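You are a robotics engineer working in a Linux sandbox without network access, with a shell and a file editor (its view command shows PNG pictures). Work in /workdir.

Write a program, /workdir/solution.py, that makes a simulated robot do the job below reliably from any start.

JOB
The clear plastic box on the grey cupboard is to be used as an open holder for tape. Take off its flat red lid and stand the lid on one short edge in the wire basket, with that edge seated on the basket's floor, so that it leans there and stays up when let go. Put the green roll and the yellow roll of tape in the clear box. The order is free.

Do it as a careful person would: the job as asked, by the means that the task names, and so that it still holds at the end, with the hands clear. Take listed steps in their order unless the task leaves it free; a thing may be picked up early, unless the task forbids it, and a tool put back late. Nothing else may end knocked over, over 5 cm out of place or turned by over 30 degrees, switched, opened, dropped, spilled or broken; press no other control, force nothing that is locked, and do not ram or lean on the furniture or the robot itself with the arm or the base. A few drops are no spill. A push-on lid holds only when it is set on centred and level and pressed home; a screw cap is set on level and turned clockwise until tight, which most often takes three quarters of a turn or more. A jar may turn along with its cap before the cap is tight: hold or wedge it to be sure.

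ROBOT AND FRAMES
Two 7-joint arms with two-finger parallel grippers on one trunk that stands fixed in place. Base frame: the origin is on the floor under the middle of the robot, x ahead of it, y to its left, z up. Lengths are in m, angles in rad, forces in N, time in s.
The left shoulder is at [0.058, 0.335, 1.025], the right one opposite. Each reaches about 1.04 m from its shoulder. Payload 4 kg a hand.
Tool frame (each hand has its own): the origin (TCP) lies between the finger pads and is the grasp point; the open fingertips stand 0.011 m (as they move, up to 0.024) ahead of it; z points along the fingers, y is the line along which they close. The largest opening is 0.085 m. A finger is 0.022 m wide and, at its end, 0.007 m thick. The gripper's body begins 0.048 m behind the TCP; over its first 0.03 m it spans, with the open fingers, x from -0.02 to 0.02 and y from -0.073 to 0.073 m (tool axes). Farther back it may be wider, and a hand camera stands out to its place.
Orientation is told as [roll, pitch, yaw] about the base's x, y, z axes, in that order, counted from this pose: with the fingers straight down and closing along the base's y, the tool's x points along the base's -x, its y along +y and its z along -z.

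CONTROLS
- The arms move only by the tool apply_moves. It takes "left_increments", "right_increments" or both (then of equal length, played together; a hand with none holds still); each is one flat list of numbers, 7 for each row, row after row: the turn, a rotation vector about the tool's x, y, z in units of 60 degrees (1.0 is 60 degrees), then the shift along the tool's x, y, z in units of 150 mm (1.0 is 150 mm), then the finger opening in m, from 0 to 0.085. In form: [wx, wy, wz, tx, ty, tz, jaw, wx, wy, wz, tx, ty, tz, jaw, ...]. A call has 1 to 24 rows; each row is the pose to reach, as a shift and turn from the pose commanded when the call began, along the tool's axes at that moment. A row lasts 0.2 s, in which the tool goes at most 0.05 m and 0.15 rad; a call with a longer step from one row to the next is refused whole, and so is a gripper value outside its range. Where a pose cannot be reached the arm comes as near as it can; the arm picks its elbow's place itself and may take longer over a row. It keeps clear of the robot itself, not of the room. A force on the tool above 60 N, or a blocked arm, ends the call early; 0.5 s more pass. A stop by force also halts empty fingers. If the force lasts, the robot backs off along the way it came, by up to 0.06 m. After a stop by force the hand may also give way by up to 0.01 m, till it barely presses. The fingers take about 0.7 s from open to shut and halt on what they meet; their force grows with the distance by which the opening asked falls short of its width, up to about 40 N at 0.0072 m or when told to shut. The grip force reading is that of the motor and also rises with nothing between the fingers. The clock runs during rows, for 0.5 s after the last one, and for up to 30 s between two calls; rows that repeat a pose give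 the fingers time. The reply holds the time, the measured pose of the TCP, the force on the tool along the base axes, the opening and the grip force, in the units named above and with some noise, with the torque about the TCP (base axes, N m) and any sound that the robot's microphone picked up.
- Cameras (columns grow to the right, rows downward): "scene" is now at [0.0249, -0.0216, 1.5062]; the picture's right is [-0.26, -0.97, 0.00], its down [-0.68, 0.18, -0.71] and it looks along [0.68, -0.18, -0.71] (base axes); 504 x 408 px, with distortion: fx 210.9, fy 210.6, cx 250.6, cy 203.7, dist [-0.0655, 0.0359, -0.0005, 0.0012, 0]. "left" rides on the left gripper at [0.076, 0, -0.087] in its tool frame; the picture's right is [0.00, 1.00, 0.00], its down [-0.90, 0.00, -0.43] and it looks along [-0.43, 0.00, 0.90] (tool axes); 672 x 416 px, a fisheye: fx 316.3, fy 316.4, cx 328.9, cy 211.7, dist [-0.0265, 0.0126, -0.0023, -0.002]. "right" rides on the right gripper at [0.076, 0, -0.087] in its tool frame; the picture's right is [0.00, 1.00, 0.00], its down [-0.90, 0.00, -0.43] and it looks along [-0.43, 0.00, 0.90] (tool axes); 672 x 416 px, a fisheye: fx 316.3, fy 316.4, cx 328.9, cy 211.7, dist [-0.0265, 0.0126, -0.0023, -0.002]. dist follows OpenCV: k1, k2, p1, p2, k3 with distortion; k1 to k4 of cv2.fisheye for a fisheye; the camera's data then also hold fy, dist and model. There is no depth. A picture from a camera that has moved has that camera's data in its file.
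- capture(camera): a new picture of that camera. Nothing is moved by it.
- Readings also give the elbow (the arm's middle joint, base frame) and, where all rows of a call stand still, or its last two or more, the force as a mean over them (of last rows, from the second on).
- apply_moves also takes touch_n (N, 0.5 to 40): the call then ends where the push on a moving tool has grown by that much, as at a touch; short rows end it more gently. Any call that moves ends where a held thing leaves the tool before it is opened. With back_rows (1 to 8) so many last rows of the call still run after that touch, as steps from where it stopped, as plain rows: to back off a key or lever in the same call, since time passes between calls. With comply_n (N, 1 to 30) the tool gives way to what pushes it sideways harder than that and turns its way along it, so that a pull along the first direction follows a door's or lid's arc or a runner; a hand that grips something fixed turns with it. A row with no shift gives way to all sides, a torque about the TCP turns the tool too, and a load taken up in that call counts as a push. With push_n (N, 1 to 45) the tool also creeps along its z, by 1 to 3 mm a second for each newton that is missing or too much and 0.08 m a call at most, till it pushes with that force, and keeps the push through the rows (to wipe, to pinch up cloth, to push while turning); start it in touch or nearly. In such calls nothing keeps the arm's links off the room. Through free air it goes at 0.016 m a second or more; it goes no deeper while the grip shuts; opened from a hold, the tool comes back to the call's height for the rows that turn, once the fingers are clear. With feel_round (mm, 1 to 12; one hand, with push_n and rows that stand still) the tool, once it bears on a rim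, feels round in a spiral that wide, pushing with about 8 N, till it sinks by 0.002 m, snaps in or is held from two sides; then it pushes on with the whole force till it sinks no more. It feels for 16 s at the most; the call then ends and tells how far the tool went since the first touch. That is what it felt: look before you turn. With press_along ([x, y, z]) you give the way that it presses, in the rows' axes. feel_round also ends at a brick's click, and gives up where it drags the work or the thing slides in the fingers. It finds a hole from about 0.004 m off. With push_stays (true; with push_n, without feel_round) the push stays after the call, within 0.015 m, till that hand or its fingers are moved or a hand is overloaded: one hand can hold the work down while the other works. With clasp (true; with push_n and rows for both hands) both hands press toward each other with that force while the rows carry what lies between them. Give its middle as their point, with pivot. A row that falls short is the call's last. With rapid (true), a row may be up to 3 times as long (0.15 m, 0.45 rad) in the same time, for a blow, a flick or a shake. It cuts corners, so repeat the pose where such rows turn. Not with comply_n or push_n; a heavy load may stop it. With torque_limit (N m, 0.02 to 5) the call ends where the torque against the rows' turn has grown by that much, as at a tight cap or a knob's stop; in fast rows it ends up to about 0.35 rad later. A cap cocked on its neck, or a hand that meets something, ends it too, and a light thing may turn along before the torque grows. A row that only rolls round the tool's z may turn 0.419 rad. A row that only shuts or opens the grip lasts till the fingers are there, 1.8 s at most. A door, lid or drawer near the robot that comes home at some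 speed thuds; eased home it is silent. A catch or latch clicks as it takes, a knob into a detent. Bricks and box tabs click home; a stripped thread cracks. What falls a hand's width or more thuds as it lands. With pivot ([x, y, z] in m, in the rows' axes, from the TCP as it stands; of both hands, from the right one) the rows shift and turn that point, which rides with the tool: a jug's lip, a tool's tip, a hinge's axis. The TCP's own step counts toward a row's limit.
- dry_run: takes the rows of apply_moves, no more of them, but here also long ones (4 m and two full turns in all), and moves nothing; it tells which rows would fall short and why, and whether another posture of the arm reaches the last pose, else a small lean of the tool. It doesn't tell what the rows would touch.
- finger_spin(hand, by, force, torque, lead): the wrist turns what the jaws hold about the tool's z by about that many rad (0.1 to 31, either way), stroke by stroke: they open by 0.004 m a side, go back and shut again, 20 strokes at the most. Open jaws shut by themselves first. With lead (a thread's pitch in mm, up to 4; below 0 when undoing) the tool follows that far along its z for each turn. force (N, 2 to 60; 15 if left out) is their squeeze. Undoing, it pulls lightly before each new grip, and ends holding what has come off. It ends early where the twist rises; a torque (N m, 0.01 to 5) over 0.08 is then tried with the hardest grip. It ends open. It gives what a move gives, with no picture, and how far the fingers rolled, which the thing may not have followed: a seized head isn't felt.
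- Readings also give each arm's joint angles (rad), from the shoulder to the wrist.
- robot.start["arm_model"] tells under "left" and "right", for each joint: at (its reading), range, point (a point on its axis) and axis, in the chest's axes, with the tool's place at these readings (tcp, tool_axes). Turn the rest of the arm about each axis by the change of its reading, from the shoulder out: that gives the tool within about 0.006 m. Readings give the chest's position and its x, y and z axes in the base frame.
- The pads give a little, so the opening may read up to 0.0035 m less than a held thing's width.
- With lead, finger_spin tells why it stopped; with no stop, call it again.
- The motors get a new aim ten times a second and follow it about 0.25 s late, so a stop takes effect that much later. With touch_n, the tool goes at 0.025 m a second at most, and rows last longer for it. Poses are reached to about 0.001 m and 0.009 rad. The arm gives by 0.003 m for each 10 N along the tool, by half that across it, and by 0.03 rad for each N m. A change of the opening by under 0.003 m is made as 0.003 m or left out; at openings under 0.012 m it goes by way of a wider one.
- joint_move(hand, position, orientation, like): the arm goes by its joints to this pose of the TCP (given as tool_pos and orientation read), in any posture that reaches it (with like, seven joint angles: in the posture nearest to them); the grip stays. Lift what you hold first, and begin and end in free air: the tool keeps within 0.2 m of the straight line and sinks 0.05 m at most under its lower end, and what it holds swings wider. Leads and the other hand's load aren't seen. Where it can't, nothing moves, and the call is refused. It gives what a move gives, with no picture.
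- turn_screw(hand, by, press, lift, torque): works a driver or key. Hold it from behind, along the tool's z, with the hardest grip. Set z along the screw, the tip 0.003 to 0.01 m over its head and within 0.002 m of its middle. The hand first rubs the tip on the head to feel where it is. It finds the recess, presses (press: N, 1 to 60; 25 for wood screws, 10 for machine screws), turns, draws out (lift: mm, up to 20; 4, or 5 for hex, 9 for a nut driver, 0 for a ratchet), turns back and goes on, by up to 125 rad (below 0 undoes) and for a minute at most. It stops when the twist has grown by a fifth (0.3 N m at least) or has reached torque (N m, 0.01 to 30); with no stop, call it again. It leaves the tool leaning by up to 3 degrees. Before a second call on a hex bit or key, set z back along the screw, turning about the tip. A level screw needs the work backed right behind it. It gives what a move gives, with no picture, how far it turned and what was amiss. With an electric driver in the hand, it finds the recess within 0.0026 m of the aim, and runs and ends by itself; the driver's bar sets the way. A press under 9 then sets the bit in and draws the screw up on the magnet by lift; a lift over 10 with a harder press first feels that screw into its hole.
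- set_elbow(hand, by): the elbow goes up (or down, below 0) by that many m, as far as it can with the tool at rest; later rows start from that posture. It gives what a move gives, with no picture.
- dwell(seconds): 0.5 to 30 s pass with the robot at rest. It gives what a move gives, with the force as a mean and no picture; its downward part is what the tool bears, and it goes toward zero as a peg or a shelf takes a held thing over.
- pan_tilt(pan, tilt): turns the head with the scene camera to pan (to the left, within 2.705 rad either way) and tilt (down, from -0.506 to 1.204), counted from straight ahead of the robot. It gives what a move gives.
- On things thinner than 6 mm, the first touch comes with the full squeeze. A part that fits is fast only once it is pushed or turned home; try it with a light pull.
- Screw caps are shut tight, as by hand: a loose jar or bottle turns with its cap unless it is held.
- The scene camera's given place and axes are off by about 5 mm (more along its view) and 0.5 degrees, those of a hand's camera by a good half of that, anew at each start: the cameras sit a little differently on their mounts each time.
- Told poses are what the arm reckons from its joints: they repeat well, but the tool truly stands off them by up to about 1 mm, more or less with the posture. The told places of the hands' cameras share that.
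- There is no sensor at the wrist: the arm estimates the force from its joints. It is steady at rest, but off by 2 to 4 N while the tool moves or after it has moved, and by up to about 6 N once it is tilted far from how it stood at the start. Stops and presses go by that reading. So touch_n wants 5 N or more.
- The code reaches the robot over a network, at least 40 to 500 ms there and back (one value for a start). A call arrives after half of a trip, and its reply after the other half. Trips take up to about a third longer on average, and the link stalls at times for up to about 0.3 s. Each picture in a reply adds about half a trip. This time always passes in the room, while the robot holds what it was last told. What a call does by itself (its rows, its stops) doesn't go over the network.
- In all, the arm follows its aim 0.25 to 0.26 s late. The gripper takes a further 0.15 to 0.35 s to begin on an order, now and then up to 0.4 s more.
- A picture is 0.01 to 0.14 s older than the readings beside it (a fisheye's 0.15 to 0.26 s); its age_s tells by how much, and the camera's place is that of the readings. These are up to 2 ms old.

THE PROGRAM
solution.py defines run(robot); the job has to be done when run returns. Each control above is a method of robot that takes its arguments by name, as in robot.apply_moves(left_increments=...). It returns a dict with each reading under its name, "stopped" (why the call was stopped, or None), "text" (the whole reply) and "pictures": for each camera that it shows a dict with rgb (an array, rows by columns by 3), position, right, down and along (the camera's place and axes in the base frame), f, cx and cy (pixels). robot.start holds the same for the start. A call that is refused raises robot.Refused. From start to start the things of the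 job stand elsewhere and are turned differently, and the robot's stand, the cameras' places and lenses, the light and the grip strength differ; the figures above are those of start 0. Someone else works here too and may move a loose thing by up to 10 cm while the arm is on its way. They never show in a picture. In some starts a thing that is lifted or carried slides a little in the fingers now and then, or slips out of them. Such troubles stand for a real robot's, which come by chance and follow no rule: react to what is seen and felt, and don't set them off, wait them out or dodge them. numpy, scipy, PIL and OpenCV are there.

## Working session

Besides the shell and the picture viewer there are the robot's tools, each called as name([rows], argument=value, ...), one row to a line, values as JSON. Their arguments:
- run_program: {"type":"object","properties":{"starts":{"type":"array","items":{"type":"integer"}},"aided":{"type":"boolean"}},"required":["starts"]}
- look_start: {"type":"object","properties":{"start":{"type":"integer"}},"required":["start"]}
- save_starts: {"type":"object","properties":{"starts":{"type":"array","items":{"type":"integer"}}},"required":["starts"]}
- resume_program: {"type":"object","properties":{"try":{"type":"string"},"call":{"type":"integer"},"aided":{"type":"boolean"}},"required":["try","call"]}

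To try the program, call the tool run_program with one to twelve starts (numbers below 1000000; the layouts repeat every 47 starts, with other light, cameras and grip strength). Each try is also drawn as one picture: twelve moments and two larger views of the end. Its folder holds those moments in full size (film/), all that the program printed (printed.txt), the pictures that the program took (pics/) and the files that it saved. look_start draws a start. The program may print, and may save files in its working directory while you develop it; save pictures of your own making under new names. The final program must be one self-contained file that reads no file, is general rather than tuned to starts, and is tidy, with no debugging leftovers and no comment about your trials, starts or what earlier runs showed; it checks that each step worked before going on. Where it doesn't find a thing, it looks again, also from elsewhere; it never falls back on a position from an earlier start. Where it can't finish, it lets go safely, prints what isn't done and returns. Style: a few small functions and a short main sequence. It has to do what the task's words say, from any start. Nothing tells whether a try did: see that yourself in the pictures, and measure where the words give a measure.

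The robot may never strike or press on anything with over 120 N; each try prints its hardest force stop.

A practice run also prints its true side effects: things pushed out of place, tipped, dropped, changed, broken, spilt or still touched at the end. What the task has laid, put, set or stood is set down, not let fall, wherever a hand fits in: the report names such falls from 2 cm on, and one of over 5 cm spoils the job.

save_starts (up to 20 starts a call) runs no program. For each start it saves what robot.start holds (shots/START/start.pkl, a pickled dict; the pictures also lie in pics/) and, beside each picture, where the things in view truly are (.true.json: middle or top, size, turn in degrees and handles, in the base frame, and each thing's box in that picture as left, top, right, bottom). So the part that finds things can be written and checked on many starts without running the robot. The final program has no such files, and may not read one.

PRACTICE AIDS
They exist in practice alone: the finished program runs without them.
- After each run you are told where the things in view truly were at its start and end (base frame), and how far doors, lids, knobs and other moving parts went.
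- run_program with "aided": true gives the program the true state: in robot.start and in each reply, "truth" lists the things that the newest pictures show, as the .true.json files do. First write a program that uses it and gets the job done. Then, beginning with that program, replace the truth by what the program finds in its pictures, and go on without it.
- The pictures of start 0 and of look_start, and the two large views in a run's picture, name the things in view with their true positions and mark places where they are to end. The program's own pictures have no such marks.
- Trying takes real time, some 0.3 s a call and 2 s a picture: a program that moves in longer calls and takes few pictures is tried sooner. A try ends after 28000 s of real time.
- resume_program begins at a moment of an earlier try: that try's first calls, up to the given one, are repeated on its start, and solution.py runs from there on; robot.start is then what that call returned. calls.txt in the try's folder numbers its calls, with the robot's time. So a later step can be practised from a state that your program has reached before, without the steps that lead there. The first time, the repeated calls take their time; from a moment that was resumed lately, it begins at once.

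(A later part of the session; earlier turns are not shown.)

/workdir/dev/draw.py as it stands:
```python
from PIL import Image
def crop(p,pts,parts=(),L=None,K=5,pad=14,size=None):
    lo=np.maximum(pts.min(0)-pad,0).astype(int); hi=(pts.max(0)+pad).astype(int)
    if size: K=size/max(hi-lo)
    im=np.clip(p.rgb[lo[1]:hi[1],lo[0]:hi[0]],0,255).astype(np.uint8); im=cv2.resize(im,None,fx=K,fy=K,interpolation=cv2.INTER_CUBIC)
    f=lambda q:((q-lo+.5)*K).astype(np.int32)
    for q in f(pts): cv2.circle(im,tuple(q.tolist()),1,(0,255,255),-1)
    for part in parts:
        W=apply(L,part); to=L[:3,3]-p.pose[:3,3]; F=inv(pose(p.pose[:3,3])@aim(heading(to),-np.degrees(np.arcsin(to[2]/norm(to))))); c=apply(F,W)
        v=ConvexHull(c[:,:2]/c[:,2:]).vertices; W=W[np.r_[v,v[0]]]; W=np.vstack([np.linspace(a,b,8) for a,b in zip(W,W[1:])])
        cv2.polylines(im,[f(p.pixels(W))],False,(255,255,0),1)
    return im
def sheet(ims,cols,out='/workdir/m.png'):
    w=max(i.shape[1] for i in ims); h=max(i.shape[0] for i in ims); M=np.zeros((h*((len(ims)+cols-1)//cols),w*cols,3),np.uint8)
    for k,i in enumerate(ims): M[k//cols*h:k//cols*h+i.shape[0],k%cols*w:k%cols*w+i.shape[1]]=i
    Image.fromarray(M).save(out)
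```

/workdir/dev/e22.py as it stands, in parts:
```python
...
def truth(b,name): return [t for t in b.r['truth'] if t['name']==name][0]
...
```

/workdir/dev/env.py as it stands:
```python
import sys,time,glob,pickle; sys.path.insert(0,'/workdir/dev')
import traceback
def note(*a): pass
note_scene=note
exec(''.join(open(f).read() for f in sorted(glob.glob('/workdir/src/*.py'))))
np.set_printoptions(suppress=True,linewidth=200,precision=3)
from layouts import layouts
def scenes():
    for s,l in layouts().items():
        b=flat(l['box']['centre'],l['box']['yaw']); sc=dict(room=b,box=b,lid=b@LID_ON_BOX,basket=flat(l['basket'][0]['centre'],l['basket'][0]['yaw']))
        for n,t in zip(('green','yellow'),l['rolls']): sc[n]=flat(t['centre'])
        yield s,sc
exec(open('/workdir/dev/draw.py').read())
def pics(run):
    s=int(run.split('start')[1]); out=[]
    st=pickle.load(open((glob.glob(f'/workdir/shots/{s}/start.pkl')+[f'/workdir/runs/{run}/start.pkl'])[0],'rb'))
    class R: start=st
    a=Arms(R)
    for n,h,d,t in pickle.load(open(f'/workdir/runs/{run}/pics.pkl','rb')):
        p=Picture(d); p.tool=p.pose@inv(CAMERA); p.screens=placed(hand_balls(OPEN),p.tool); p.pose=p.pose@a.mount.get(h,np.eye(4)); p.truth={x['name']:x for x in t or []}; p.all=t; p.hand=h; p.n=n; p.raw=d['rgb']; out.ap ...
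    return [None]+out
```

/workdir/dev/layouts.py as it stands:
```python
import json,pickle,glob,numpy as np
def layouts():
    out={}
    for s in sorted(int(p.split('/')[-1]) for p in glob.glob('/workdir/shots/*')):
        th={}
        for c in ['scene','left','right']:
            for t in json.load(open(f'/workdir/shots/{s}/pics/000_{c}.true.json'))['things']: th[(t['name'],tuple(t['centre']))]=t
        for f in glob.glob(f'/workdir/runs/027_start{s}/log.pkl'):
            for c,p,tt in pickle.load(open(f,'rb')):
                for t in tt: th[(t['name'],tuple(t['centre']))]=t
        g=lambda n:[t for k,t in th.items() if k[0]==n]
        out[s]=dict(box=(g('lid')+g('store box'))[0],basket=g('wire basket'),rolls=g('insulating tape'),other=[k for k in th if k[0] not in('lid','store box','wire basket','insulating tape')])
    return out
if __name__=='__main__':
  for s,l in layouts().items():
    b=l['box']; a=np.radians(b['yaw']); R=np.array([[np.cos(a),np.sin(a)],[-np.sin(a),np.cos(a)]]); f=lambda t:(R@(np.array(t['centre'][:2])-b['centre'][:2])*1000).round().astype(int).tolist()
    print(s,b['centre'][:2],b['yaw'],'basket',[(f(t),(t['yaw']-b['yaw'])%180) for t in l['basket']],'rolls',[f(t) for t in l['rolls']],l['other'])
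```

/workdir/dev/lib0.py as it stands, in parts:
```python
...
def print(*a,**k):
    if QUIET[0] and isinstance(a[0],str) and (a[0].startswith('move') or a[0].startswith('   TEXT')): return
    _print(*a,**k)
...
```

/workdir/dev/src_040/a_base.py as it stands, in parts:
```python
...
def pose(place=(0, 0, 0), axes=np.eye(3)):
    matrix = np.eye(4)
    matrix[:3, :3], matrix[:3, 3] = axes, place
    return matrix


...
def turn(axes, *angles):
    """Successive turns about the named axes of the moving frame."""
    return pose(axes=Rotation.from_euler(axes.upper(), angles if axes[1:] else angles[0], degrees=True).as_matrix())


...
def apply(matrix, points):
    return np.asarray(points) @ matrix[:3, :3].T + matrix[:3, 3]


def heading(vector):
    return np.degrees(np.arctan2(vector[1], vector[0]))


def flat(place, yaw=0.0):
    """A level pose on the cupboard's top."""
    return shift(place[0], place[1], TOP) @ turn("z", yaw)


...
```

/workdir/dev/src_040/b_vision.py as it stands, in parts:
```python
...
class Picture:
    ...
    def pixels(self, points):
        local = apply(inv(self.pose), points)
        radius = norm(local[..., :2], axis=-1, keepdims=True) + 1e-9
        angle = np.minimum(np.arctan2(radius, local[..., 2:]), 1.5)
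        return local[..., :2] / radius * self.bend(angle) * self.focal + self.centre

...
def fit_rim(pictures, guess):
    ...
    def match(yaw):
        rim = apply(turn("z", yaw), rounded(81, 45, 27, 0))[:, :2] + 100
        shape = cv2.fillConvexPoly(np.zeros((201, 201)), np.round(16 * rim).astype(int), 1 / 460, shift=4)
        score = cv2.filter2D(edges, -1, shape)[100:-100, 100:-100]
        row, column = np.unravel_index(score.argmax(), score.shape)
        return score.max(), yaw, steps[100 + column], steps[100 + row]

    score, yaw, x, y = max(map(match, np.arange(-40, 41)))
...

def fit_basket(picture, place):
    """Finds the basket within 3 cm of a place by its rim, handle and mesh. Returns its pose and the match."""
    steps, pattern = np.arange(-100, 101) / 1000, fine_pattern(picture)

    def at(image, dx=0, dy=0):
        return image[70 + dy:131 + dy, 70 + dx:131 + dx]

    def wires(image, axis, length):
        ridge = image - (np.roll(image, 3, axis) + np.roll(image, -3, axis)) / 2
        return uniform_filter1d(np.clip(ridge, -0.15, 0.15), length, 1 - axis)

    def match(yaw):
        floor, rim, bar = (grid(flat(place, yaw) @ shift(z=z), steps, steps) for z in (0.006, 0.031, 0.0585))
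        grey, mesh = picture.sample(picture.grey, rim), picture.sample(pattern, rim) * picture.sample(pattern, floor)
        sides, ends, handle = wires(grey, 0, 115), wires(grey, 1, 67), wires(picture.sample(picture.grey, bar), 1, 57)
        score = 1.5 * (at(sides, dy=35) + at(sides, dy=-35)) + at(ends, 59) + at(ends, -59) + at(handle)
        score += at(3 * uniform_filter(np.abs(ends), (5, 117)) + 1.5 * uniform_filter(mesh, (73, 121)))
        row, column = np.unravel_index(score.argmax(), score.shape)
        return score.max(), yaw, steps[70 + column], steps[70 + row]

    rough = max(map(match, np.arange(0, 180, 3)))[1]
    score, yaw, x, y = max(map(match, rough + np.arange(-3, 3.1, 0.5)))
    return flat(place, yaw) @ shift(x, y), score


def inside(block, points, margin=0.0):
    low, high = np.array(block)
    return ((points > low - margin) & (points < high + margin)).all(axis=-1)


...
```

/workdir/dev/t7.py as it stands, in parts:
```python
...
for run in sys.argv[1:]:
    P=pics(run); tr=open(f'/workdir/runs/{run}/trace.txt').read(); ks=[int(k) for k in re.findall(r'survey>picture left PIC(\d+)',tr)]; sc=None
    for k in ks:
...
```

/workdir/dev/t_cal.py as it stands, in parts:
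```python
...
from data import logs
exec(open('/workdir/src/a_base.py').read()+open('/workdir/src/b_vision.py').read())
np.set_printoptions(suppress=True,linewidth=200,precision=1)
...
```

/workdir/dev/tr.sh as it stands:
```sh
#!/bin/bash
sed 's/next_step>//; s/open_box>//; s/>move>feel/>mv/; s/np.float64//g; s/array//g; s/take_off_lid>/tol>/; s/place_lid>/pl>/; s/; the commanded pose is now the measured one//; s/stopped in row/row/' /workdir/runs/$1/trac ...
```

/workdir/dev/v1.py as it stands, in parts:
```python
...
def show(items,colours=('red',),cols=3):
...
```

run_program(starts=[0,3,20,16,17,22,11,27], aided=true)

```text
start 0: the program ran to its end; ended at 354 s after 182 calls; force stops 0; side effects: none; picture: runs/042_start0/film.png
truly, at the start (base frame, m): store box middle [0.849, -0.03, 0.83], turned 45.0 degrees; lid middle [0.849, -0.03, 0.859], turned 45.0 degrees; wire basket middle [1.012, 0.067, 0.83], turned 124.0 degrees; insulating tape middle [0.673, 0.058, 0.809], turned -8.0 degrees; insulating tape middle [0.707, -0.272, 0.809], turned -174.0 degrees
truly, at the end (base frame, m): store box middle [0.82, -0.056, 0.83], turned 43.0 degrees; lid middle [0.989, 0.083, 0.9], turned -128.0 degrees; wire basket middle [1.012, 0.067, 0.83], turned 124.0 degrees; insulating tape middle [0.847, -0.034, 0.813], turned -72.0 degrees; insulating tape middle [0.794, -0.079, 0.813], turned 119.0 degrees; buffed ring middle [0.837, 0.14, 0.801], turned 155.0 degrees; buffed ring middle [0.869, 0.155, 0.801], turned 55.0 degrees; buffed ring middle [0.884, 0.189, 0.801], turned -45.0 degrees; cleaner timer dial middle [1.0, 0.257, 0.862], turned to 0.0 degrees (shut 0.0, open 150.0); cleaner lid middle [1.094, 0.221, 0.926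], turned to -0.0 degrees (shut 0.0, open 105.0); ultrasonic cleaner middle [1.088, 0.227, 0.861], turned -135.0 degrees; cleaner start key middle [1.058, 0.3, 0.856], slid to -0.0 (shut 0.0, open 0.002)
truly, parts that move: cleaner timer dial turns from 0 (shut) to 150 (open) degrees: 0 at the start, 0 to 0 on the way, 0 at the end; cleaner lid turns from 0 (shut) to 105 (open) degrees: -0 at the start, -0 to -0 on the way, -0 at the end; cleaner start key slides from 0 (shut) to 2 (open) mm: -0 at the start, -0 to -0 on the way, -0 at the end; right low cupboard door turns from 0 (shut) to 108 (open) degrees: 0 at the start, 0 to 0 on the way, 0 at the end; top drawer slides from 0 (shut) to 315 (open) mm: 0 at the start, 0 to 0 on the way, 0 at the end
Trouble: the fingers missed the yellow roll
The job is done.

start 3: the program ran to its end; ended at 461 s after 218 calls; force stops 0; side effects: none; picture: runs/042_start3/film.png
truly, at the start (base frame, m): store box middle [0.826, -0.099, 0.83], turned 40.0 degrees; lid middle [0.826, -0.099, 0.859], turned 40.0 degrees; wire basket middle [1.002, -0.139, 0.83], turned -143.0 degrees; insulating tape middle [0.76, 0.023, 0.809], turned 29.0 degrees; insulating tape middle [0.514, -0.224, 0.809], turned 8.0 degrees
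truly, at the end (base frame, m): store box middle [0.803, -0.119, 0.83], turned 41.0 degrees; lid middle [0.971, -0.142, 0.901], turned -57.0 degrees; wire basket middle [1.0, -0.131, 0.83], turned -141.0 degrees; insulating tape middle [0.831, -0.097, 0.813], turned -24.0 degrees; insulating tape middle [0.775, -0.145, 0.813], turned -70.0 degrees; buffed ring middle [0.829, 0.071, 0.801], turned 150.0 degrees; buffed ring middle [0.861, 0.084, 0.801], turned 50.0 degrees; buffed ring middle [0.879, 0.116, 0.801], turned -50.0 degrees; cleaner timer dial middle [1.001, 0.173, 0.862], turned to 0.0 degrees (shut 0.0, open 150.0); cleaner lid middle [1.091, 0.129, 0.926], turned to -0.0 degrees (shut 0.0, open 105.0); ultrasonic cleaner middle [1.085, 0.136, 0.861], turned -140.0 degrees; cleaner start key middle [1.063, 0.212, 0.856], slid to -0.0 (shut 0.0, open 0.002)
truly, parts that move: cleaner timer dial turns from 0 (shut) to 150 (open) degrees: 0 at the start, 0 to 0 on the way, 0 at the end; cleaner lid turns from 0 (shut) to 105 (open) degrees: -0 at the start, -0 to -0 on the way, -0 at the end; cleaner start key slides from 0 (shut) to 2 (open) mm: -0 at the start, -0 to -0 on the way, -0 at the end; right low cupboard door turns from 0 (shut) to 108 (open) degrees: 0 at the start, 0 to 0 on the way, 0 at the end; top drawer slides from 0 (shut) to 315 (open) mm: 0 at the start, 0 to 0 on the way, 0 at the end; second drawer slides from 0 (shut) to 315 (open) mm: 0 at the start, 0 to 0 on the way, 0 at the end
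The job is done.

start 20: the program ran to its end; ended at 329 s after 159 calls; force stops 0; side effects: none; picture: runs/042_start20/film.png
truly, at the start (base frame, m): store box middle [0.825, -0.137, 0.83], turned 38.0 degrees; lid middle [0.825, -0.137, 0.859], turned 38.0 degrees; wire basket middle [0.754, -0.003, 0.83], turned -44.0 degrees; insulating tape middle [0.673, -0.067, 0.809], turned -31.0 degrees; insulating tape middle [0.593, -0.113, 0.809], turned -123.0 degrees
truly, at the end (base frame, m): store box middle [0.822, -0.138, 0.83], turned 38.0 degrees; lid middle [0.767, -0.029, 0.901], turned 41.0 degrees; wire basket middle [0.754, -0.002, 0.83], turned -44.0 degrees; insulating tape middle [0.852, -0.114, 0.813], turned -27.0 degrees; insulating tape middle [0.792, -0.16, 0.813], turned 72.0 degrees; buffed ring middle [0.834, 0.033, 0.801], turned 148.0 degrees; buffed ring middle [0.867, 0.044, 0.801], turned 48.0 degrees; buffed ring middle [0.886, 0.076, 0.801], turned -52.0 degrees; cleaner timer dial middle [1.01, 0.129, 0.862], turned to 0.0 degrees (shut 0.0, open 150.0); cleaner lid middle [1.098, 0.082, 0.926], turned to -0.0 degrees (shut 0.0, open 105.0); cleaner start key middle [1.073, 0.165, 0.856], slid to -0.0 (shut 0.0, open 0.002); ultrasonic cleaner middle [1.093, 0.089, 0.861], turned -142.0 degrees
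truly, parts that move: cleaner timer dial turns from 0 (shut) to 150 (open) degrees: 0 at the start, 0 to 0 on the way, 0 at the end; cleaner lid turns from 0 (shut) to 105 (open) degrees: -0 at the start, -0 to -0 on the way, -0 at the end; cleaner start key slides from 0 (shut) to 2 (open) mm: -0 at the start, -0 to -0 on the way, -0 at the end; right low cupboard door turns from 0 (shut) to 108 (open) degrees: 0 at the start, 0 to 0 on the way, 0 at the end
The job is done.

start 16: the program ran to its end; ended at 452 s after 223 calls; force stops 0; side effects: none; picture: runs/042_start16/film.png
truly, at the start (base frame, m): store box middle [0.66, 0.537, 0.83], turned 86.0 degrees; lid middle [0.66, 0.537, 0.859], turned 86.0 degrees; wire basket middle [0.809, 0.659, 0.83], turned -133.0 degrees; insulating tape middle [0.53, 0.448, 0.809], turned 26.0 degrees; insulating tape middle [0.557, 0.236, 0.809], turned -17.0 degrees; buffed ring middle [0.541, 0.658, 0.801], turned -164.0 degrees; buffed ring middle [0.555, 0.69, 0.801], turned 96.0 degrees; buffed ring middle [0.545, 0.726, 0.801], turned -4.0 degrees; cleaner timer dial middle [0.59, 0.853, 0.862], turned to 0.0 degrees (shut 0.0, open 150.0)
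truly, at the end (base frame, m): store box middle [0.664, 0.542, 0.83], turned 65.0 degrees; lid middle [0.783, 0.647, 0.9], turned 125.0 degrees; wire basket middle [0.808, 0.661, 0.83], turned -133.0 degrees; insulating tape middle [0.678, 0.578, 0.813], turned 65.0 degrees; insulating tape middle [0.646, 0.508, 0.813], turned -62.0 degrees; buffed ring middle [0.541, 0.658, 0.801], turned -164.0 degrees; buffed ring middle [0.555, 0.69, 0.801], turned 96.0 degrees; buffed ring middle [0.545, 0.726, 0.801], turned -4.0 degrees; cleaner timer dial middle [0.59, 0.853, 0.862], turned to 0.0 degrees (shut 0.0, open 150.0); cleaner lid middle [0.684, 0.886, 0.926], turned to -0.0 degrees (shut 0.0, open 105.0); ultrasonic cleaner middle [0.676, 0.886, 0.861], turned -94.0 degrees
truly, parts that move: cleaner timer dial turns from 0 (shut) to 150 (open) degrees: 0 at the start, 0 to 0 on the way, 0 at the end; cleaner lid turns from 0 (shut) to 105 (open) degrees: -0 at the start, -0 to -0 on the way, -0 at the end; cleaner start key slides from 0 (shut) to 2 (open) mm: -0 at the start, -0 to -0 on the way, -0 at the end; right low cupboard door turns from 0 (shut) to 108 (open) degrees: 0 at the start, 0 to 0 on the way, 0 at the end; top drawer slides from 0 (shut) to 315 (open) mm: 0 at the start, 0 to 0 on the way, 0 at the end
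The job is done.

start 17: the program ran to its end; ended at 331 s after 166 calls; force stops 0; side effects: none; picture: runs/042_start17/film.png
truly, at the start (base frame, m): store box middle [0.752, -0.121, 0.83], turned 39.0 degrees; lid middle [0.752, -0.121, 0.859], turned 39.0 degrees; wire basket middle [0.98, -0.152, 0.83], turned -149.0 degrees; insulating tape middle [0.879, 0.001, 0.809], turned 139.0 degrees; insulating tape middle [0.599, -0.156, 0.809], turned -177.0 degrees
truly, at the end (base frame, m): store box middle [0.752, -0.121, 0.83], turned 39.0 degrees; lid middle [0.953, -0.155, 0.899], turned -100.0 degrees; wire basket middle [0.977, -0.15, 0.83], turned -151.0 degrees; insulating tape middle [0.879, 0.001, 0.809], turned 139.0 degrees; insulating tape middle [0.602, -0.014, 0.809], turned 177.0 degrees
truly, parts that move: cleaner timer dial turns from 0 (shut) to 150 (open) degrees: 0 at the start, 0 to 0 on the way, 0 at the end; cleaner lid turns from 0 (shut) to 105 (open) degrees: -0 at the start, -0 to -0 on the way, -0 at the end; cleaner start key slides from 0 (shut) to 2 (open) mm: -0 at the start, -0 to -0 on the way, -0 at the end; right low cupboard door turns from 0 (shut) to 108 (open) degrees: 0 at the start, 0 to 0 on the way, 0 at the end
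Trouble: the left hand finds no way
Trouble: the left hand finds no way
Trouble: the left hand finds no way
Trouble: the left hand finds no way
Trouble: the left hand finds no way
Trouble: the left hand finds no way
Trouble: the left hand finds no way
Trouble: the left hand finds no way
Trouble: the lid does not stay up
Trouble: the lid has fallen
Trouble: the lid has fallen
Not done: the lid is not standing in the basket; the green roll is not in the box; the yellow roll is not in the box

start 22: the program ran to its end; ended at 471 s after 221 calls; force stops 0; side effects: none; picture: runs/042_start22/film.png
truly, at the start (base frame, m): store box middle [0.802, 0.086, 0.83], turned 49.0 degrees; lid middle [0.802, 0.086, 0.859], turned 49.0 degrees; wire basket middle [0.876, 0.22, 0.83], turned -131.0 degrees; insulating tape middle [0.941, 0.14, 0.809], turned 66.0 degrees; insulating tape middle [0.506, -0.013, 0.809], turned 150.0 degrees
truly, at the end (base frame, m): store box middle [0.767, 0.086, 0.83], turned 68.0 degrees; lid middle [0.901, 0.233, 0.901], turned 140.0 degrees; wire basket middle [0.875, 0.219, 0.83], turned -130.0 degrees; insulating tape middle [0.781, 0.119, 0.813], turned 44.0 degrees; insulating tape middle [0.755, 0.05, 0.813], turned 142.0 degrees; buffed ring middle [0.78, 0.254, 0.801], turned 159.0 degrees; buffed ring middle [0.81, 0.271, 0.801], turned 59.0 degrees; buffed ring middle [0.823, 0.306, 0.801], turned -41.0 degrees; cleaner timer dial middle [0.935, 0.381, 0.862], turned to 0.0 degrees (shut 0.0, open 150.0); cleaner lid middle [1.031, 0.35, 0.926], turned to -0.0 degrees (shut 0.0, open 105.0); ultrasonic cleaner middle [1.024, 0.356, 0.861], turned -131.0 degrees; cleaner start key middle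 [0.991, 0.428, 0.856], slid to -0.0 (shut 0.0, open 0.002)
truly, parts that move: cleaner lid turns from 0 (shut) to 105 (open) degrees: -0 at the start, -0 to -0 on the way, -0 at the end; cleaner timer dial turns from 0 (shut) to 150 (open) degrees: 0 at the start, 0 to 0 on the way, 0 at the end; right low cupboard door turns from 0 (shut) to 108 (open) degrees: 0 at the start, 0 to 0 on the way, 0 at the end; cleaner start key slides from 0 (shut) to 2 (open) mm: -0 at the start, -0 to -0 on the way, -0 at the end; top drawer slides from 0 (shut) to 315 (open) mm: 0 at the start, 0 to 0 on the way, 0 at the end
The job is done.

start 11: the program ran to its end; ended at 478 s after 234 calls; force stops 0; side effects: none; picture: runs/042_start11/film.png
truly, at the start (base frame, m): store box middle [0.806, -0.094, 0.83], turned 42.0 degrees; lid middle [0.806, -0.094, 0.859], turned 42.0 degrees; wire basket middle [0.896, 0.031, 0.83], turned -138.0 degrees; insulating tape middle [0.772, 0.129, 0.809], turned -172.0 degrees; insulating tape middle [0.678, -0.194, 0.809], turned -137.0 degrees
truly, at the end (base frame, m): store box middle [0.808, -0.095, 0.83], turned 41.0 degrees; lid middle [0.759, -0.193, 0.84], turned -179.0 degrees; wire basket middle [0.896, 0.031, 0.83], turned -138.0 degrees; insulating tape middle [0.772, 0.129, 0.809], turned -172.0 degrees; insulating tape middle [0.775, -0.312, 0.809], turned 157.0 degrees
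truly, parts that move: cleaner timer dial turns from 0 (shut) to 150 (open) degrees: 0 at the start, 0 to 0 on the way, 0 at the end; cleaner lid turns from 0 (shut) to 105 (open) degrees: -0 at the start, -0 to -0 on the way, -0 at the end; cleaner start key slides from 0 (shut) to 2 (open) mm: -0 at the start, -0 to -0 on the way, -0 at the end; right low cupboard door turns from 0 (shut) to 108 (open) degrees: 0 at the start, 0 to 0 on the way, 0 at the end
Trouble: the basket is not seen
Trouble: the basket is not seen
Trouble: the lid does not stay up
Trouble: the box is no longer there
Trouble: the box is no longer there
Not done: the lid is not standing in the basket; the green roll is not in the box; the yellow roll is not in the box

start 27: the program ran to its end; ended at 218 s after 101 calls; force stops 0; side effects: store box was pushed out of place; picture: runs/042_start27/film.png
truly, at the start (base frame, m): store box middle [0.789, 0.114, 0.83], turned 51.0 degrees; lid middle [0.789, 0.114, 0.859], turned 51.0 degrees; wire basket middle [0.701, 0.223, 0.83], turned 119.0 degrees; insulating tape middle [0.77, 0.393, 0.809], turned -53.0 degrees; insulating tape middle [0.686, -0.07, 0.809], turned 34.0 degrees
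truly, at the end (base frame, m): store box middle [0.746, 0.049, 0.83], turned 62.0 degrees; lid middle [0.828, -0.049, 0.808], turned -177.0 degrees; wire basket middle [0.701, 0.223, 0.83], turned 119.0 degrees; insulating tape middle [0.77, 0.393, 0.809], turned -53.0 degrees; insulating tape middle [0.546, 0.039, 0.809], turned -25.0 degrees
truly, parts that move: cleaner timer dial turns from 0 (shut) to 150 (open) degrees: 0 at the start, 0 to 0 on the way, 0 at the end; cleaner lid turns from 0 (shut) to 105 (open) degrees: -0 at the start, -0 to -0 on the way, -0 at the end; cleaner start key slides from 0 (shut) to 2 (open) mm: -0 at the start, -0 to -0 on the way, -0 at the end; top drawer slides from 0 (shut) to 315 (open) mm: 0 at the start, 0 to 0 on the way, 0 at the end; right low cupboard door turns from 0 (shut) to 108 (open) degrees: 0 at the start, 0 to 0 on the way, 0 at the end
Trouble: the lid is not between the fingers
Trouble: the lid has fallen
Trouble: the lid has fallen
Not done: the lid is not standing in the basket; the green roll is not in the box; the yellow roll is not in the box
```

```bash
cd /workdir; python dev/sum.py 042 | sed 's/\(REFUSED@[0-9]* REFUSED@[0-9]* !!the left hand finds no way \)\{2,\}/[NOWAY×n] /' | cut -c1-620; python dev/t9.py 042; dev/tr.sh 042_start27 260 | grep -B26 -m1 TROUBLE | grep -v 'fit f\|picture'
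```

```text
042_start0 PEEL(0,T,-1N,0.017) g4/2 g3/3 g3/3 g2/1 s[36,-14,18,-121,7,-12] o[37,-14,18,-122,9,-10] g/r b3 y/r !!the fingers missed the yellow roll y/r b1
042_start3 PEEL(0,T,-11N,0.017) PEEL(-0.001,T,-0N,0.017) g4/2 g4/1 g3/2 g1/1 REFUSED@85 g3/3 g1/1 g4/3 s[40,-6,38,-115,7,-8] g3/2 g0/1 s[35,-14,18,-123,7,-11] o[35,-15,18,-123,8,-11] g/r b1 y/r b4
042_start11 REFUSED@3 y/r b0 PEEL(0,T,-2N,0.017) g2/2 g2/3 g1/2 !!the basket is not seen g1/2 g1/0 g0/0 g1/1 g1/1 REFUSED@154 g4/3 !!the basket is not seen g4/3 g1/0 !!the lid does not stay up STOP@185:set_down:the force on the tool change !!the box is no longer there !!the box is no longer there
042_start16 shove box left g/l b0 PEEL(0,T,-2N,0.017) g1/1 g3/1 g4/1 g2/1 g1/0 s[37,-15,19,-121,8,-11] o[37,-15,18,-121,9,-10] g/l b4 y/l b3
042_start17 y/l b0 PEEL(0,T,2N,0.017) g3/3 g2/1 g5/4 [NOWAY×n] !!the lid does not stay up STOP@133:set_down:the force on the tool change !!the lid has fallen !!the lid has fallen
042_start20 PEEL(0,T,-1N,0.017) g2/1 g1/1 g1/0 g1/1 s[37,-14,21,-122,8,-11] o[38,-14,21,-122,8,-11] g/r b6 y/r b2
042_start22 shove box right g/l b0 PEEL(0,T,-2N,0.017) g2/0 g2/2 g1/1 g1/1 g3/2 s[35,-16,20,-120,7,-13] o[34,-16,20,-120,7,-13] g/r b2 y/l b4
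042_start27 y/r b0 PEEL(0,T,-12N,0.017) !!the lid is not between the fingers STOP@68:set_down:the force on the tool change !!the lid has fallen !!the lid has fallen
/042_start0 
   nominal[-0.   2.5 -0.4] y0.4 close[ 2.4  0.5 -2.7] y0.5 depth 4.0 z0.7 →-1.46
042_start11 
   nominal[ 0.4  1.7 -0.2] y0.3 close[ 1.4  0.4 -0.3] y0.0 depth 3.9 z0.6 →-1.52
042_start16 
   nominal[ 0.3 -0.2  0.2] y-0.1 close[ 1.1 -0.5 -0.6] y0.1 depth 4.7 z-0.7 →-1.74
042_start17 
   nominal[-1.3 -0.5  0.2] y-0.3 close[ 0.9 -2.  -1.1] y0.3 depth 6.3 z1.5 →2.308
042_start20 
   nominal[0.8 0.6 1. ] y0.7 close[ 1.2 -0.6 -0.3] y0.3 depth 5.1 z0.7 →-1.13
042_start22 
   nominal[-0.1  0.5 -0. ] y0.6 close[ 1.7  1.2 -0.8] y0.1 depth 2.9 z-0.6 →-2.19
042_start27 
   nominal[-0.3 -2.4  1.1] y0.4 close[ 1.1 -3.6  0.4] y0.3 depth 7.8 z1.0 →-11.8 depth -2.5 z-18.4
/042_start3 
   nominal[-1.2 -0.3  0.2] y-0.7 close[ 1.6 -1.8 -2. ] y-0.3 depth 5.9 z0.3 →-11.0 depth 4.7 z0.1 →-0.07
47 t97.6 tol>mv right p[0.7641,0.0665,0.8324] F[1.2,0.1,1.9] w0.0775 g42.4
     = store box [0.797, 0.107, 0.84] y51.0 t18 [0.797, 0.883]
     = lid [0.804, 0.102, 0.868] y51.0 t18 [0.845, 0.891]
48 t98.4 tol>travel>rise>mv left p[0.6279,0.2413,1.0442] F[1.8,2.6,-1.2] w0.0851 g0.1
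49 t101.4 tol>travel>swing left p[0.7162,0.1382,1.0898] F[1.7,4.3,0.2] w0.0851 g0.1
50 t103.3 tol>travel>grip left p[0.7166,0.1396,1.0897] F[2.1,4.5,0.9] w0.0297 g0.2
51 t105.5 tol>travel>mv left p[0.7164,0.1397,0.8989] F[1.8,3.5,1.5] w0.0297 g0.2
# open 0.309 -0.025 off [ 1.4486 -1.2272 -0.6503  1.1878 -0.0031 -0.0682]
56 t110.2 tol>peel_off>mv left p[0.7403,0.1219,0.8897] F[1.1,3.5,0.1] w0.0297 g0.0
57 t111.6 tol>peel_off>grip left p[0.7403,0.122,0.8892] F[1.2,3.8,0.1] w0.0168 g42.4
58 t114.3 tol>peel_off>feel left p[0.7446,0.1188,0.9136] F[0.7,5.8,-11.9] w0.0168 g42.4 X{'heard': 'pop'}
     = store box [0.801, 0.106, 0.853] y51.0 t19 [0.808, 0.898]
     = lid [0.81, 0.098, 0.888] y51.0 t23 [0.86, 0.915]
# PEEL 0 0.028 True -11.872 0.017
59 t116.7 tol>peel_off>feel left p[0.7426,0.1206,0.903] F[2.5,3.6,12.2] w0.0168 g42.9
     = store box [0.797, 0.108, 0.839] y51.0 t17 [0.797, 0.882]
     = lid [0.808, 0.099, 0.878] y51.0 t22 [0.851, 0.905]
60 t119.3 tol>peel_off>grip left p[0.7445,0.1196,0.9057] F[4.4,2.8,3.3] w0.0297 g0.1
     = lid [0.814, 0.095, 0.87] y50.0 t29 [0.838, 0.902]
61 t120.2 tol>peel_off>mv left p[0.7396,0.1231,0.8903] F[2.3,4.6,0.3] w0.0297 g0.0
     = store box [0.798, 0.107, 0.841] y51.0 t18 [0.798, 0.884]
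62 t121.8 tol>peel_off>grip left p[0.7395,0.1234,0.8907] F[1.6,5.3,0.4] w0.0 g32.7
     = lid [0.815, 0.093, 0.87] y50.0 t29 [0.839, 0.902]
# TROUBLE the lid is not between the fingers
```

```bash
cd /workdir && Q=1 dev/tr.sh 042_start17 250 | grep -B19 -m1 TROUBLE ; echo; dev/tr.sh 042_start11 150 | grep 'VIEW\|fit sight_basket\|sight_basket>picture left\|= wire\|SCENE' | sed -n '8,40p'
```

```text
     = lid [0.621, -0.022, 1.093] y9.0 t2 [1.082, 1.104]
89 tNone pl>sight_basket>carry>can_go right every row is in reach
90 t187.7 pl>sight_basket>carry>mv right p[0.7916,-0.1118,1.1454] F[-3.6,2.0,4.1] w0.0165 g31.8 q[-0.0,1.0,-0.8,1.7,-0.1,-1.5,1.3]
     = lid [0.855, -0.133, 1.124] y-47.0 t61 [1.034, 1.213]
91 t191.1 pl>sight_basket>carry>mv right p[0.9103,-0.1232,1.047] F[-1.7,2.5,1.5] w0.0165 g32.1 q[0.4,1.4,-1.0,0.4,-0.7,-1.4,1.6]
     = lid [0.948, -0.157, 0.997] y-80.0 t83 [0.907, 1.087]
# VIEW [30.  55.   0.1] 0.799 0.053
92 t195.5 pl>sight_basket>look_at>travel>swing left p[0.7551,-0.1707,1.1174] F[-4.4,-4.3,1.7] w0.0848 g0.0 q[0.8,1.0,-0.1,0.6,1.1,1.0,-1.2]
93 t196.3 pl>sight_basket>look_at>travel>mv left p[0.7551,-0.1707,1.1177] F[-4.3,-4.2,1.7] w0.0848 g0.1 q[0.8,1.0,-0.1,0.6,1.1,1.0,-1.2]
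95 tNone pl>sight_basket>picture left PIC14
97 tNone pl>sight_basket>picture right PIC15
# fit follow 0.971 (([ 0.944 , -0.1653,  0.9972]), (99.7), ([ 0.99, -0.12,  0.12]))
# gauge [-2.7  3.5 -1.5  1.7 -0.7 -3.9]
# fit sight_basket 1.446 (([ 0.9681, -0.1879,  0.8   ]), (122.5), ([0., 0., 1.]))
98 t206.0 pl>rest>swing left p[0.5756,0.4104,1.1478] F[-1.3,-0.5,-0.7] w0.0848 g0.0 q[-0.2,0.2,-0.0,1.3,-0.0,1.2,0.0]
# handover [-0.04  0.04  0.22] [ 0.4185  0.5699 -0.7071] [-0.4185 -0.5699 -0.7071]
99 joint_move pl>hand_over>travel>swing REFUSED it found no way there; nothing moved
100 joint_move pl>hand_over>travel>swing REFUSED it found no way there; nothing moved
101 tNone pl>hand_over>travel>swing>can_go left left hand would fall short: row 7, 8 (row 7: the arm would meet the other arm; short by 0.034 m and 0.175 rad; no clear posture reaches the last pose from here)
# TROUBLE the left hand finds no way

# VIEW [40.  65.   0.1] 0.87 0.06
93 tNone pl>sight_basket>picture left PIC14
# fit sight_basket 0.979 (([0.8596, 0.    , 0.8   ]), (42.0), ([0., 0., 1.]))
# VIEW [40.  65.   0.1] 0.87 0.06
104 tNone pl>sight_basket>picture left PIC16
# fit sight_basket 1.093 (([ 0.8439, -0.0138,  0.8   ]), (41.5), ([0., 0., 1.]))
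# VIEW [-50.    25.     0.05] 0.932 0.06
114 tNone pl>sight_basket>picture left PIC18
# fit sight_basket 1.654 (([0.8784, 0.021 , 0.8   ]), (132.0), ([0., 0., 1.]))
# VIEW [-40.  25.   0.] 1.224 0.06
125 tNone pl>sight_basket>picture left PIC20
# fit sight_basket 2.346 (([0.8959, 0.0316, 0.8   ]), (42.5), ([0., 0., 1.]))
# VIEW [40.  65.   0.1] 0.864 0.06
136 tNone pl>sight_basket>picture left PIC22
# fit sight_basket 1.051 (([0.8596, 0.    , 0.8   ]), (42.0), ([0., 0., 1.]))
# VIEW [-50.    25.     0.05] 0.925 0.06
146 tNone pl>sight_basket>picture left PIC24
# fit sight_basket 1.761 (([0.8959, 0.0315, 0.8   ]), (42.5), ([0., 0., 1.]))
# VIEW [40.  65.   0.1] 0.864 0.06
158 tNone pl>sight_basket>picture left PIC26
# fit sight_basket 0.971 (([ 0.8439, -0.0138,  0.8   ]), (41.5), ([0., 0., 1.]))
# VIEW [40.  65.   0.1] 0.864 0.06
169 tNone pl>sight_basket>picture left PIC28
# fit sight_basket 1.049 (([ 0.844, -0.014,  0.8  ]), (42.0), ([0., 0., 1.]))
# VIEW [-50.    25.     0.05] 0.936 0.06
179 tNone pl>sight_basket>picture left PIC30
# fit sight_basket 1.606 (([0.8792, 0.0217, 0.8   ]), (132.0), ([0., 0., 1.]))
# VIEW [20. 65.  0.] -0.08 0.06
# VIEW [ 0. 65.  0.] 0.0 0.06
# SCENE green[125, 188, 0]y137z1.00 basket[148, 34, 0]y-0z1.00 box[-116, -59, 0]y-42z1.00 yellow[-168, -143, 0]y-35z1.00 lid[-116, -59, 68]y-42z1.00 m
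# VIEW [20. 65.  0.] -0.08 0.06
# VIEW [ 0. 65.  0.] 0.0 0.06
# SCENE green[125, 188, 0]y138z1.00 basket[148, 34, 0]y0z1.00 box[-116, -60, 0]y-42z1.00 yellow[-168, -142, 0]y121z1.00 lid[-116, -60, 68]y-42z1.00 mi
```

```bash
cd /workdir && dev/tr.sh 042_start3 150 | grep 'VIEW\|fit sight_basket\|sight_basket>picture left\|= wire\|INBASKET' | head -30; dev/tr.sh 042_start0 200 | grep -B16 -m1 TROUBLE; cat dev/v1.py
```

```text
# VIEW [10. 65.  0.] -0.04 0.06
     = wire basket [1.002, -0.139, 0.83] y-143.0 t0 [0.8, 0.86]
# VIEW [ 0. 65.  0.] 0.0 0.06
# VIEW [-40.   25.    0.1] 0.621 0.047
69 tNone pl>sight_basket>picture left PIC11
# fit sight_basket 2.104 (([ 0.998 , -0.1337,  0.8   ]), (37.0), ([0., 0., 1.]))
# VIEW [30.  55.   0.1] 0.758 0.04
80 tNone pl>sight_basket>picture left PIC13
# fit sight_basket 1.468 (([ 0.9931, -0.1737,  0.8   ]), (129.0), ([0., 0., 1.]))
# VIEW [-30.  25.   0.] 1.193 0.059
91 tNone pl>sight_basket>picture left PIC15
# fit sight_basket 2.454 (([ 0.9986, -0.1345,  0.8   ]), (37.0), ([0., 0., 1.]))
# VIEW [-40.   25.    0.1] 0.614 0.048
102 tNone pl>sight_basket>picture left PIC17
# fit sight_basket 2.143 (([ 0.9979, -0.1338,  0.8   ]), (37.0), ([0., 0., 1.]))
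# INBASKET felt [  37.4  -12.9   41.  -115.3    7.5  -11.1]
# INBASKET seen [  40.5   -5.7   37.5 -115.     7.1   -7.7]
# VIEW [-40.   25.    0.1] 0.614 0.051
120 tNone pl>sight_basket>picture left PIC21
# fit sight_basket 2.121 (([ 0.9985, -0.1345,  0.8   ]), (37.0), ([0., 0., 1.]))
     = wire basket [0.999, -0.131, 0.831] y-142.0 t1 [0.8, 0.862]
# INBASKET felt [  35.   -14.3   17.6 -122.7    7.6  -11.2]
# INBASKET seen [  34.8  -13.6   17.6 -122.8    7.4  -10.7]
# INBASKET open [  35.1  -15.4   17.6 -122.8    8.5  -10.8]
# VIEW [20. 65.  0.] -0.08 0.06
# VIEW [ 0. 65.  0.] 0.0 0.06
# VIEW [ 0. 55.  0.] -0.2 0.06
# VIEW [20. 65.  0.] -0.08 0.06
# VIEW [ 0. 65.  0.] 0.0 0.06
# VIEW [20. 65.  0.] -0.08 0.06
# fit spot 0.987 (([ 0.7085, -0.2733,  0.8   ]), (91.1), ([-0., -0.,  1.]))
# fit follow 0.957 (([0.9831, 0.093 , 0.9076]), (-135.7), ([0.97, 0.19, 0.17]))
# fit spot_all 0.803 (([ 0.826 , -0.0486,  0.8   ]), (44.4), ([0., 0., 1.]))
# SCENE yellow[-273, -70, 0]y46z1.00 basket[183, -47, 0]y79z1.00 box[-31, 4, 0]y-1z1.00 lid[180, -7, 108]y179z0.17 green[1, -6, 0]y2z1.00 missing 
# roll plan yellow right 0.019 -0.99 -0.94 [-0.2079  0.1361  0.9686 -0.036   0.      0.0117]
127 t241.9 move_roll>rest>rise>mv left p[0.7084,0.1201,1.0435] F[0.3,-1.9,-0.5] w0.0848 g0.0
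128 t245.7 move_roll>rest>swing left p[0.5576,0.4875,1.1485] F[0.7,0.8,-0.3] w0.0848 g0.0
129 t246.6 move_roll>travel>rise>mv right p[0.4912,-0.1876,1.0436] F[-3.1,-2.4,-0.3] w0.0853 g0.1
130 t253.3 move_roll>travel>swing right p[0.6959,-0.2558,1.0424] F[-0.1,0.3,-0.6] w0.0853 g0.0
131 t255.1 move_roll>travel>mv right p[0.6957,-0.2567,0.9088] F[-1.7,0.2,0.3] w0.0853 g0.0
133 tNone move_roll>pick_roll>picture right PIC23
# fit follow 0.853 (([ 0.7053, -0.2707,  0.8   ]), (90.6), ([0., 0., 1.]))
134 t258.2 move_roll>pick_roll>grip right p[0.6955,-0.2563,0.9081] F[-1.4,0.2,-0.3] w0.0384 g0.2
135 t262.2 move_roll>pick_roll>mv right p[0.692,-0.2534,0.8284] F[-1.8,0.2,1.4] w0.0384 g0.0
     = insulating tape [0.744, -0.343, 0.809] y-175.0 t0 [0.8, 0.819]
136 t263.8 move_roll>pick_roll>grip right p[0.6921,-0.2534,0.8286] F[-1.8,0.2,1.4] w0.0 g32.1
# TROUBLE the fingers missed the yellow roll
exec(open('/workdir/dev/env.py').read())
def show(items,colours=('red',),cols=3):
    ims=[]
    for run,ks in items:
        P=pics(run)
        for k in ks:
            p=P[k]; im=np.array(p.raw).astype(np.uint8).copy()
            for c in colours:
                for o in p.outlines(c):
                    for x,y in o: cv2.circle(im,(int(round(x)),int(round(y))),0,(0,255,255),-1)
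            cv2.putText(im,f'{run} {k} {p.hand}',(5,15),0,.5,(255,255,0),1); ims.append(cv2.resize(im,(672,416)))
    while len(ims)%cols: ims.append(ims[0]*0)
    cv2.imwrite('/workdir/m.png',np.vstack([np.hstack(ims[i:i+cols]) for i in range(0,len(ims),cols)])[...,::-1])
```

```bash
cd /workdir && python -c "
exec(open('dev/v1.py').read())
show([('042_start11',[14,18,20]),('042_start3',[11,13]),('042_start17',[14])],(),3)"
```

```text
(no output)
```

View /workdir/m.png

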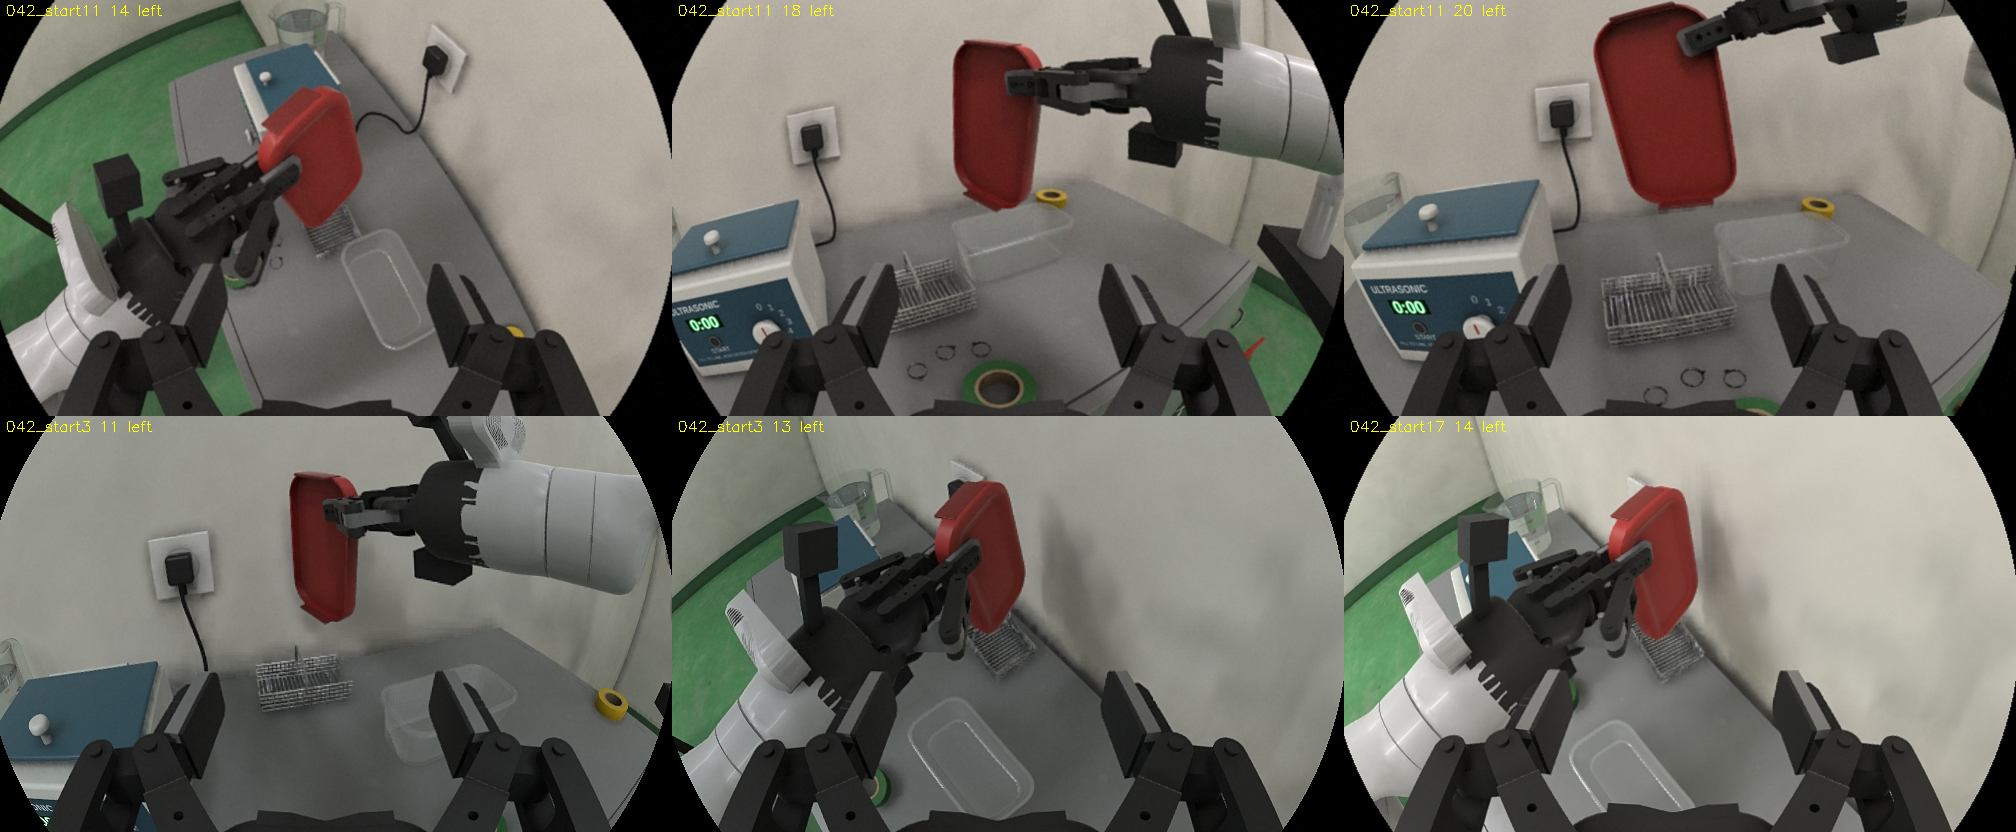

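```bash
cd /workdir && cat > dev/t10.py <<'EOF'
exec(open('/workdir/dev/env.py').read())
import re
for d in sorted(sum((glob.glob(f'/workdir/runs/{a}*') for a in sys.argv[1:]),[])):
    run=d.split('/')[-1]; P=pics(run); out=[]; seen=set()
    for l in open(d+'/trace.txt'):
        m=re.search(r'(survey|sight_basket|find_basket)>\S+ (left|right) PIC(\d+)',l)
        if not m: continue
        p=P[int(m[3])]; t=p.truth.get('wire basket')
        if t is None or (m[1],m[2]) in seen: continue
        seen.add((m[1],m[2])); c=np.array(t['centre']); b,s=fit_basket(p,c); to=c-p.pose[:3,3]; e=turn('z',-heading(to))[:3,:3]@(b[:3,3]-c)*1e3
        if s>1: out.append(f"{m[1][:2]}{m[2][0]} d{norm(to):.2f} p{-np.degrees(np.arcsin(to[2]/norm(to))):.0f} [{e[0]:.1f},{e[1]:.1f},{(heading(b[:,0])-t['yaw']+90)%180-90:.1f}°] s{s:.1f} |")
    print(run,*out)
EOF
python dev/t10.py 040_start[45678] 041_start[14] 041_start30 042
```

```text
040_start4 sul d0.38 p55 [-1.4,-0.1,0.5°] s2.2 | sur d0.62 p31 [8.6,2.7,0.0°] s1.2 | sir d0.34 p57 [-1.9,0.6,0.0°] s2.3 |
040_start5 sul d0.49 p40 [1.9,0.5,1.5°] s1.7 | sur d0.64 p29 [17.0,-6.3,0.0°] s1.4 | sil d0.36 p50 [-0.4,-1.4,0.5°] s2.3 |
040_start6 sul d0.47 p43 [2.8,-1.5,1.5°] s1.3 | sur d0.60 p32 [18.1,-23.9,3.0°] s1.1 | sil d0.34 p46 [1.7,-1.5,0.0°] s2.2 |
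040_start7 sul d0.42 p48 [-0.6,2.8,0.5°] s1.9 | sil d0.37 p57 [-11.4,-0.1,1.0°] s1.6 |
040_start8 sul d0.48 p42 [3.4,-1.1,0.5°] s1.1 | sur d0.60 p31 [7.2,13.4,7.0°] s1.2 | sil d0.37 p50 [1.8,-1.3,0.5°] s2.0 |
041_start1 sul d0.49 p40 [0.9,-0.4,0.5°] s2.0 | sur d0.68 p28 [31.4,-22.1,57.5°] s1.5 |
041_start30 sul d0.39 p53 [-1.2,-1.6,-0.5°] s2.0 | sur d0.62 p30 [18.4,15.0,-1.0°] s1.3 | sir d0.38 p48 [-0.4,2.2,0.0°] s2.1 |
041_start4 sul d0.38 p55 [-1.4,-0.1,0.5°] s2.1 | sur d0.62 p31 [7.6,9.3,-2.0°] s1.2 | sir d0.32 p48 [-3.8,1.2,-0.5°] s2.4 |
042_start0 sul d0.45 p44 [-0.0,1.4,0.0°] s1.8 | sur d0.67 p28 [29.5,7.4,-3.5°] s1.4 | sil d0.37 p49 [0.0,1.0,0.5°] s1.9 |
042_start11 sul d0.41 p51 [-1.4,-0.2,0.0°] s2.0 | sur d0.63 p30 [26.6,15.0,-21.0°] s1.3 |
042_start16 sul d0.49 p40 [0.4,1.4,-0.5°] s2.0 | sur d0.65 p28 [-0.8,3.1,3.5°] s1.6 | sir d0.36 p32 [1.2,2.9,-0.5°] s2.1 |
042_start17 sul d0.52 p37 [1.8,-1.0,0.0°] s2.0 | sur d0.67 p28 [1.9,0.5,0.5°] s1.7 | sil d0.48 p56 [-14.1,-34.9,-88.5°] s1.5 |
042_start20 sul d0.32 p77 [-1.9,1.2,0.0°] s2.5 | sur d0.50 p39 [-0.3,2.0,-1.0°] s1.6 | sil d0.32 p48 [0.3,2.2,-1.0°] s1.8 |
042_start22 sul d0.40 p52 [-3.1,2.5,0.0°] s2.1 | sir d0.32 p49 [-0.6,1.3,-0.5°] s2.0 |
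042_start27 sul d0.33 p74 [-2.1,-0.7,-0.5°] s2.4 | sur d0.52 p37 [-0.8,-1.8,-0.5°] s1.9 |
042_start3 sul d0.49 p39 [0.9,-0.3,0.5°] s2.1 | sur d0.64 p29 [17.0,-1.7,-23.5°] s1.4 | sil d0.43 p33 [-6.9,-1.0,-0.5°] s2.1 |
```

```bash
cd /workdir && cat > /tmp/t.py <<'EOF'
exec(open('/workdir/dev/env.py').read())
src=open('/workdir/src/b_vision.py').read(); src=src[src.index('def fit_basket'):src.index('def inside')]
exec(src.replace('def fit_basket(picture, place)','def fb(picture, place, Y)').replace('        row, column = np','        return score\n        row, column = np').replace('    rough =','    return match(Y)\n    rough ='))
ims=[]
for run,k,c,y in [('042_start3',11,[1.002,-0.139],-143),('042_start3',15,[1.002,-0.139],-143),('040_start7',None,None,None),('041_start4',None,None,None),('042_start11',20,[0.896,0.031],-138),('042_start16',None,None,None)]:
    P=pics(run)
    if k is None:
        import re; k=int(re.search(r'sight_basket>picture \S+ PIC(\d+)',open(f'/workdir/runs/{run}/trace.txt').read())[1]); t=P[k].truth['wire basket']; c,y=t['centre'],t['yaw']
    p=P[k]; S=fb(p,c,y); b,s=fit_basket(p,c); print(run,k,'near truth',S[28:33,28:33].max().round(2),'best',round(s,2),(b[:2,3]-c[:2])*1e3)
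    im=cv2.resize(np.array(p.raw).astype(np.uint8),None,fx=3,fy=3,interpolation=cv2.INTER_CUBIC)
    for B,col in ((flat(c,y),(0,255,0)),(b,(255,0,255))):
        for q in p.pixels(apply(B,[[x*0.059,v*0.035,0.031] for x in(-1,1) for v in(-1,1)]+[[0,0.033,0.0585],[0,-0.033,0.0585]])): cv2.circle(im,tuple((q*3+1).round().astype(int)),2,col,-1)
    u,v=(p.pixels([*c[:2],0.83])*3).astype(int); ims.append(im[v-200:v+200,u-260:u+260])
cv2.imwrite('/workdir/m.png',np.vstack([np.hstack(ims[:3]),np.hstack(ims[3:])])[...,::-1])
EOF
python /tmp/t.py
```

```text
042_start3 11 near truth 2.03 best 2.09 [-4.164  5.627]
042_start3 15 near truth 2.38 best 2.44 [-3.611  4.792]
040_start7 9 near truth 1.55 best 1.59 [-4.773 10.355]
041_start4 13 near truth 2.08 best 2.43 [-2.702 -2.949]
042_start11 20 near truth 2.34 best 2.34 [0.074 1.412]
042_start16 18 near truth 2.05 best 2.06 [-1.488  2.79 ]
```

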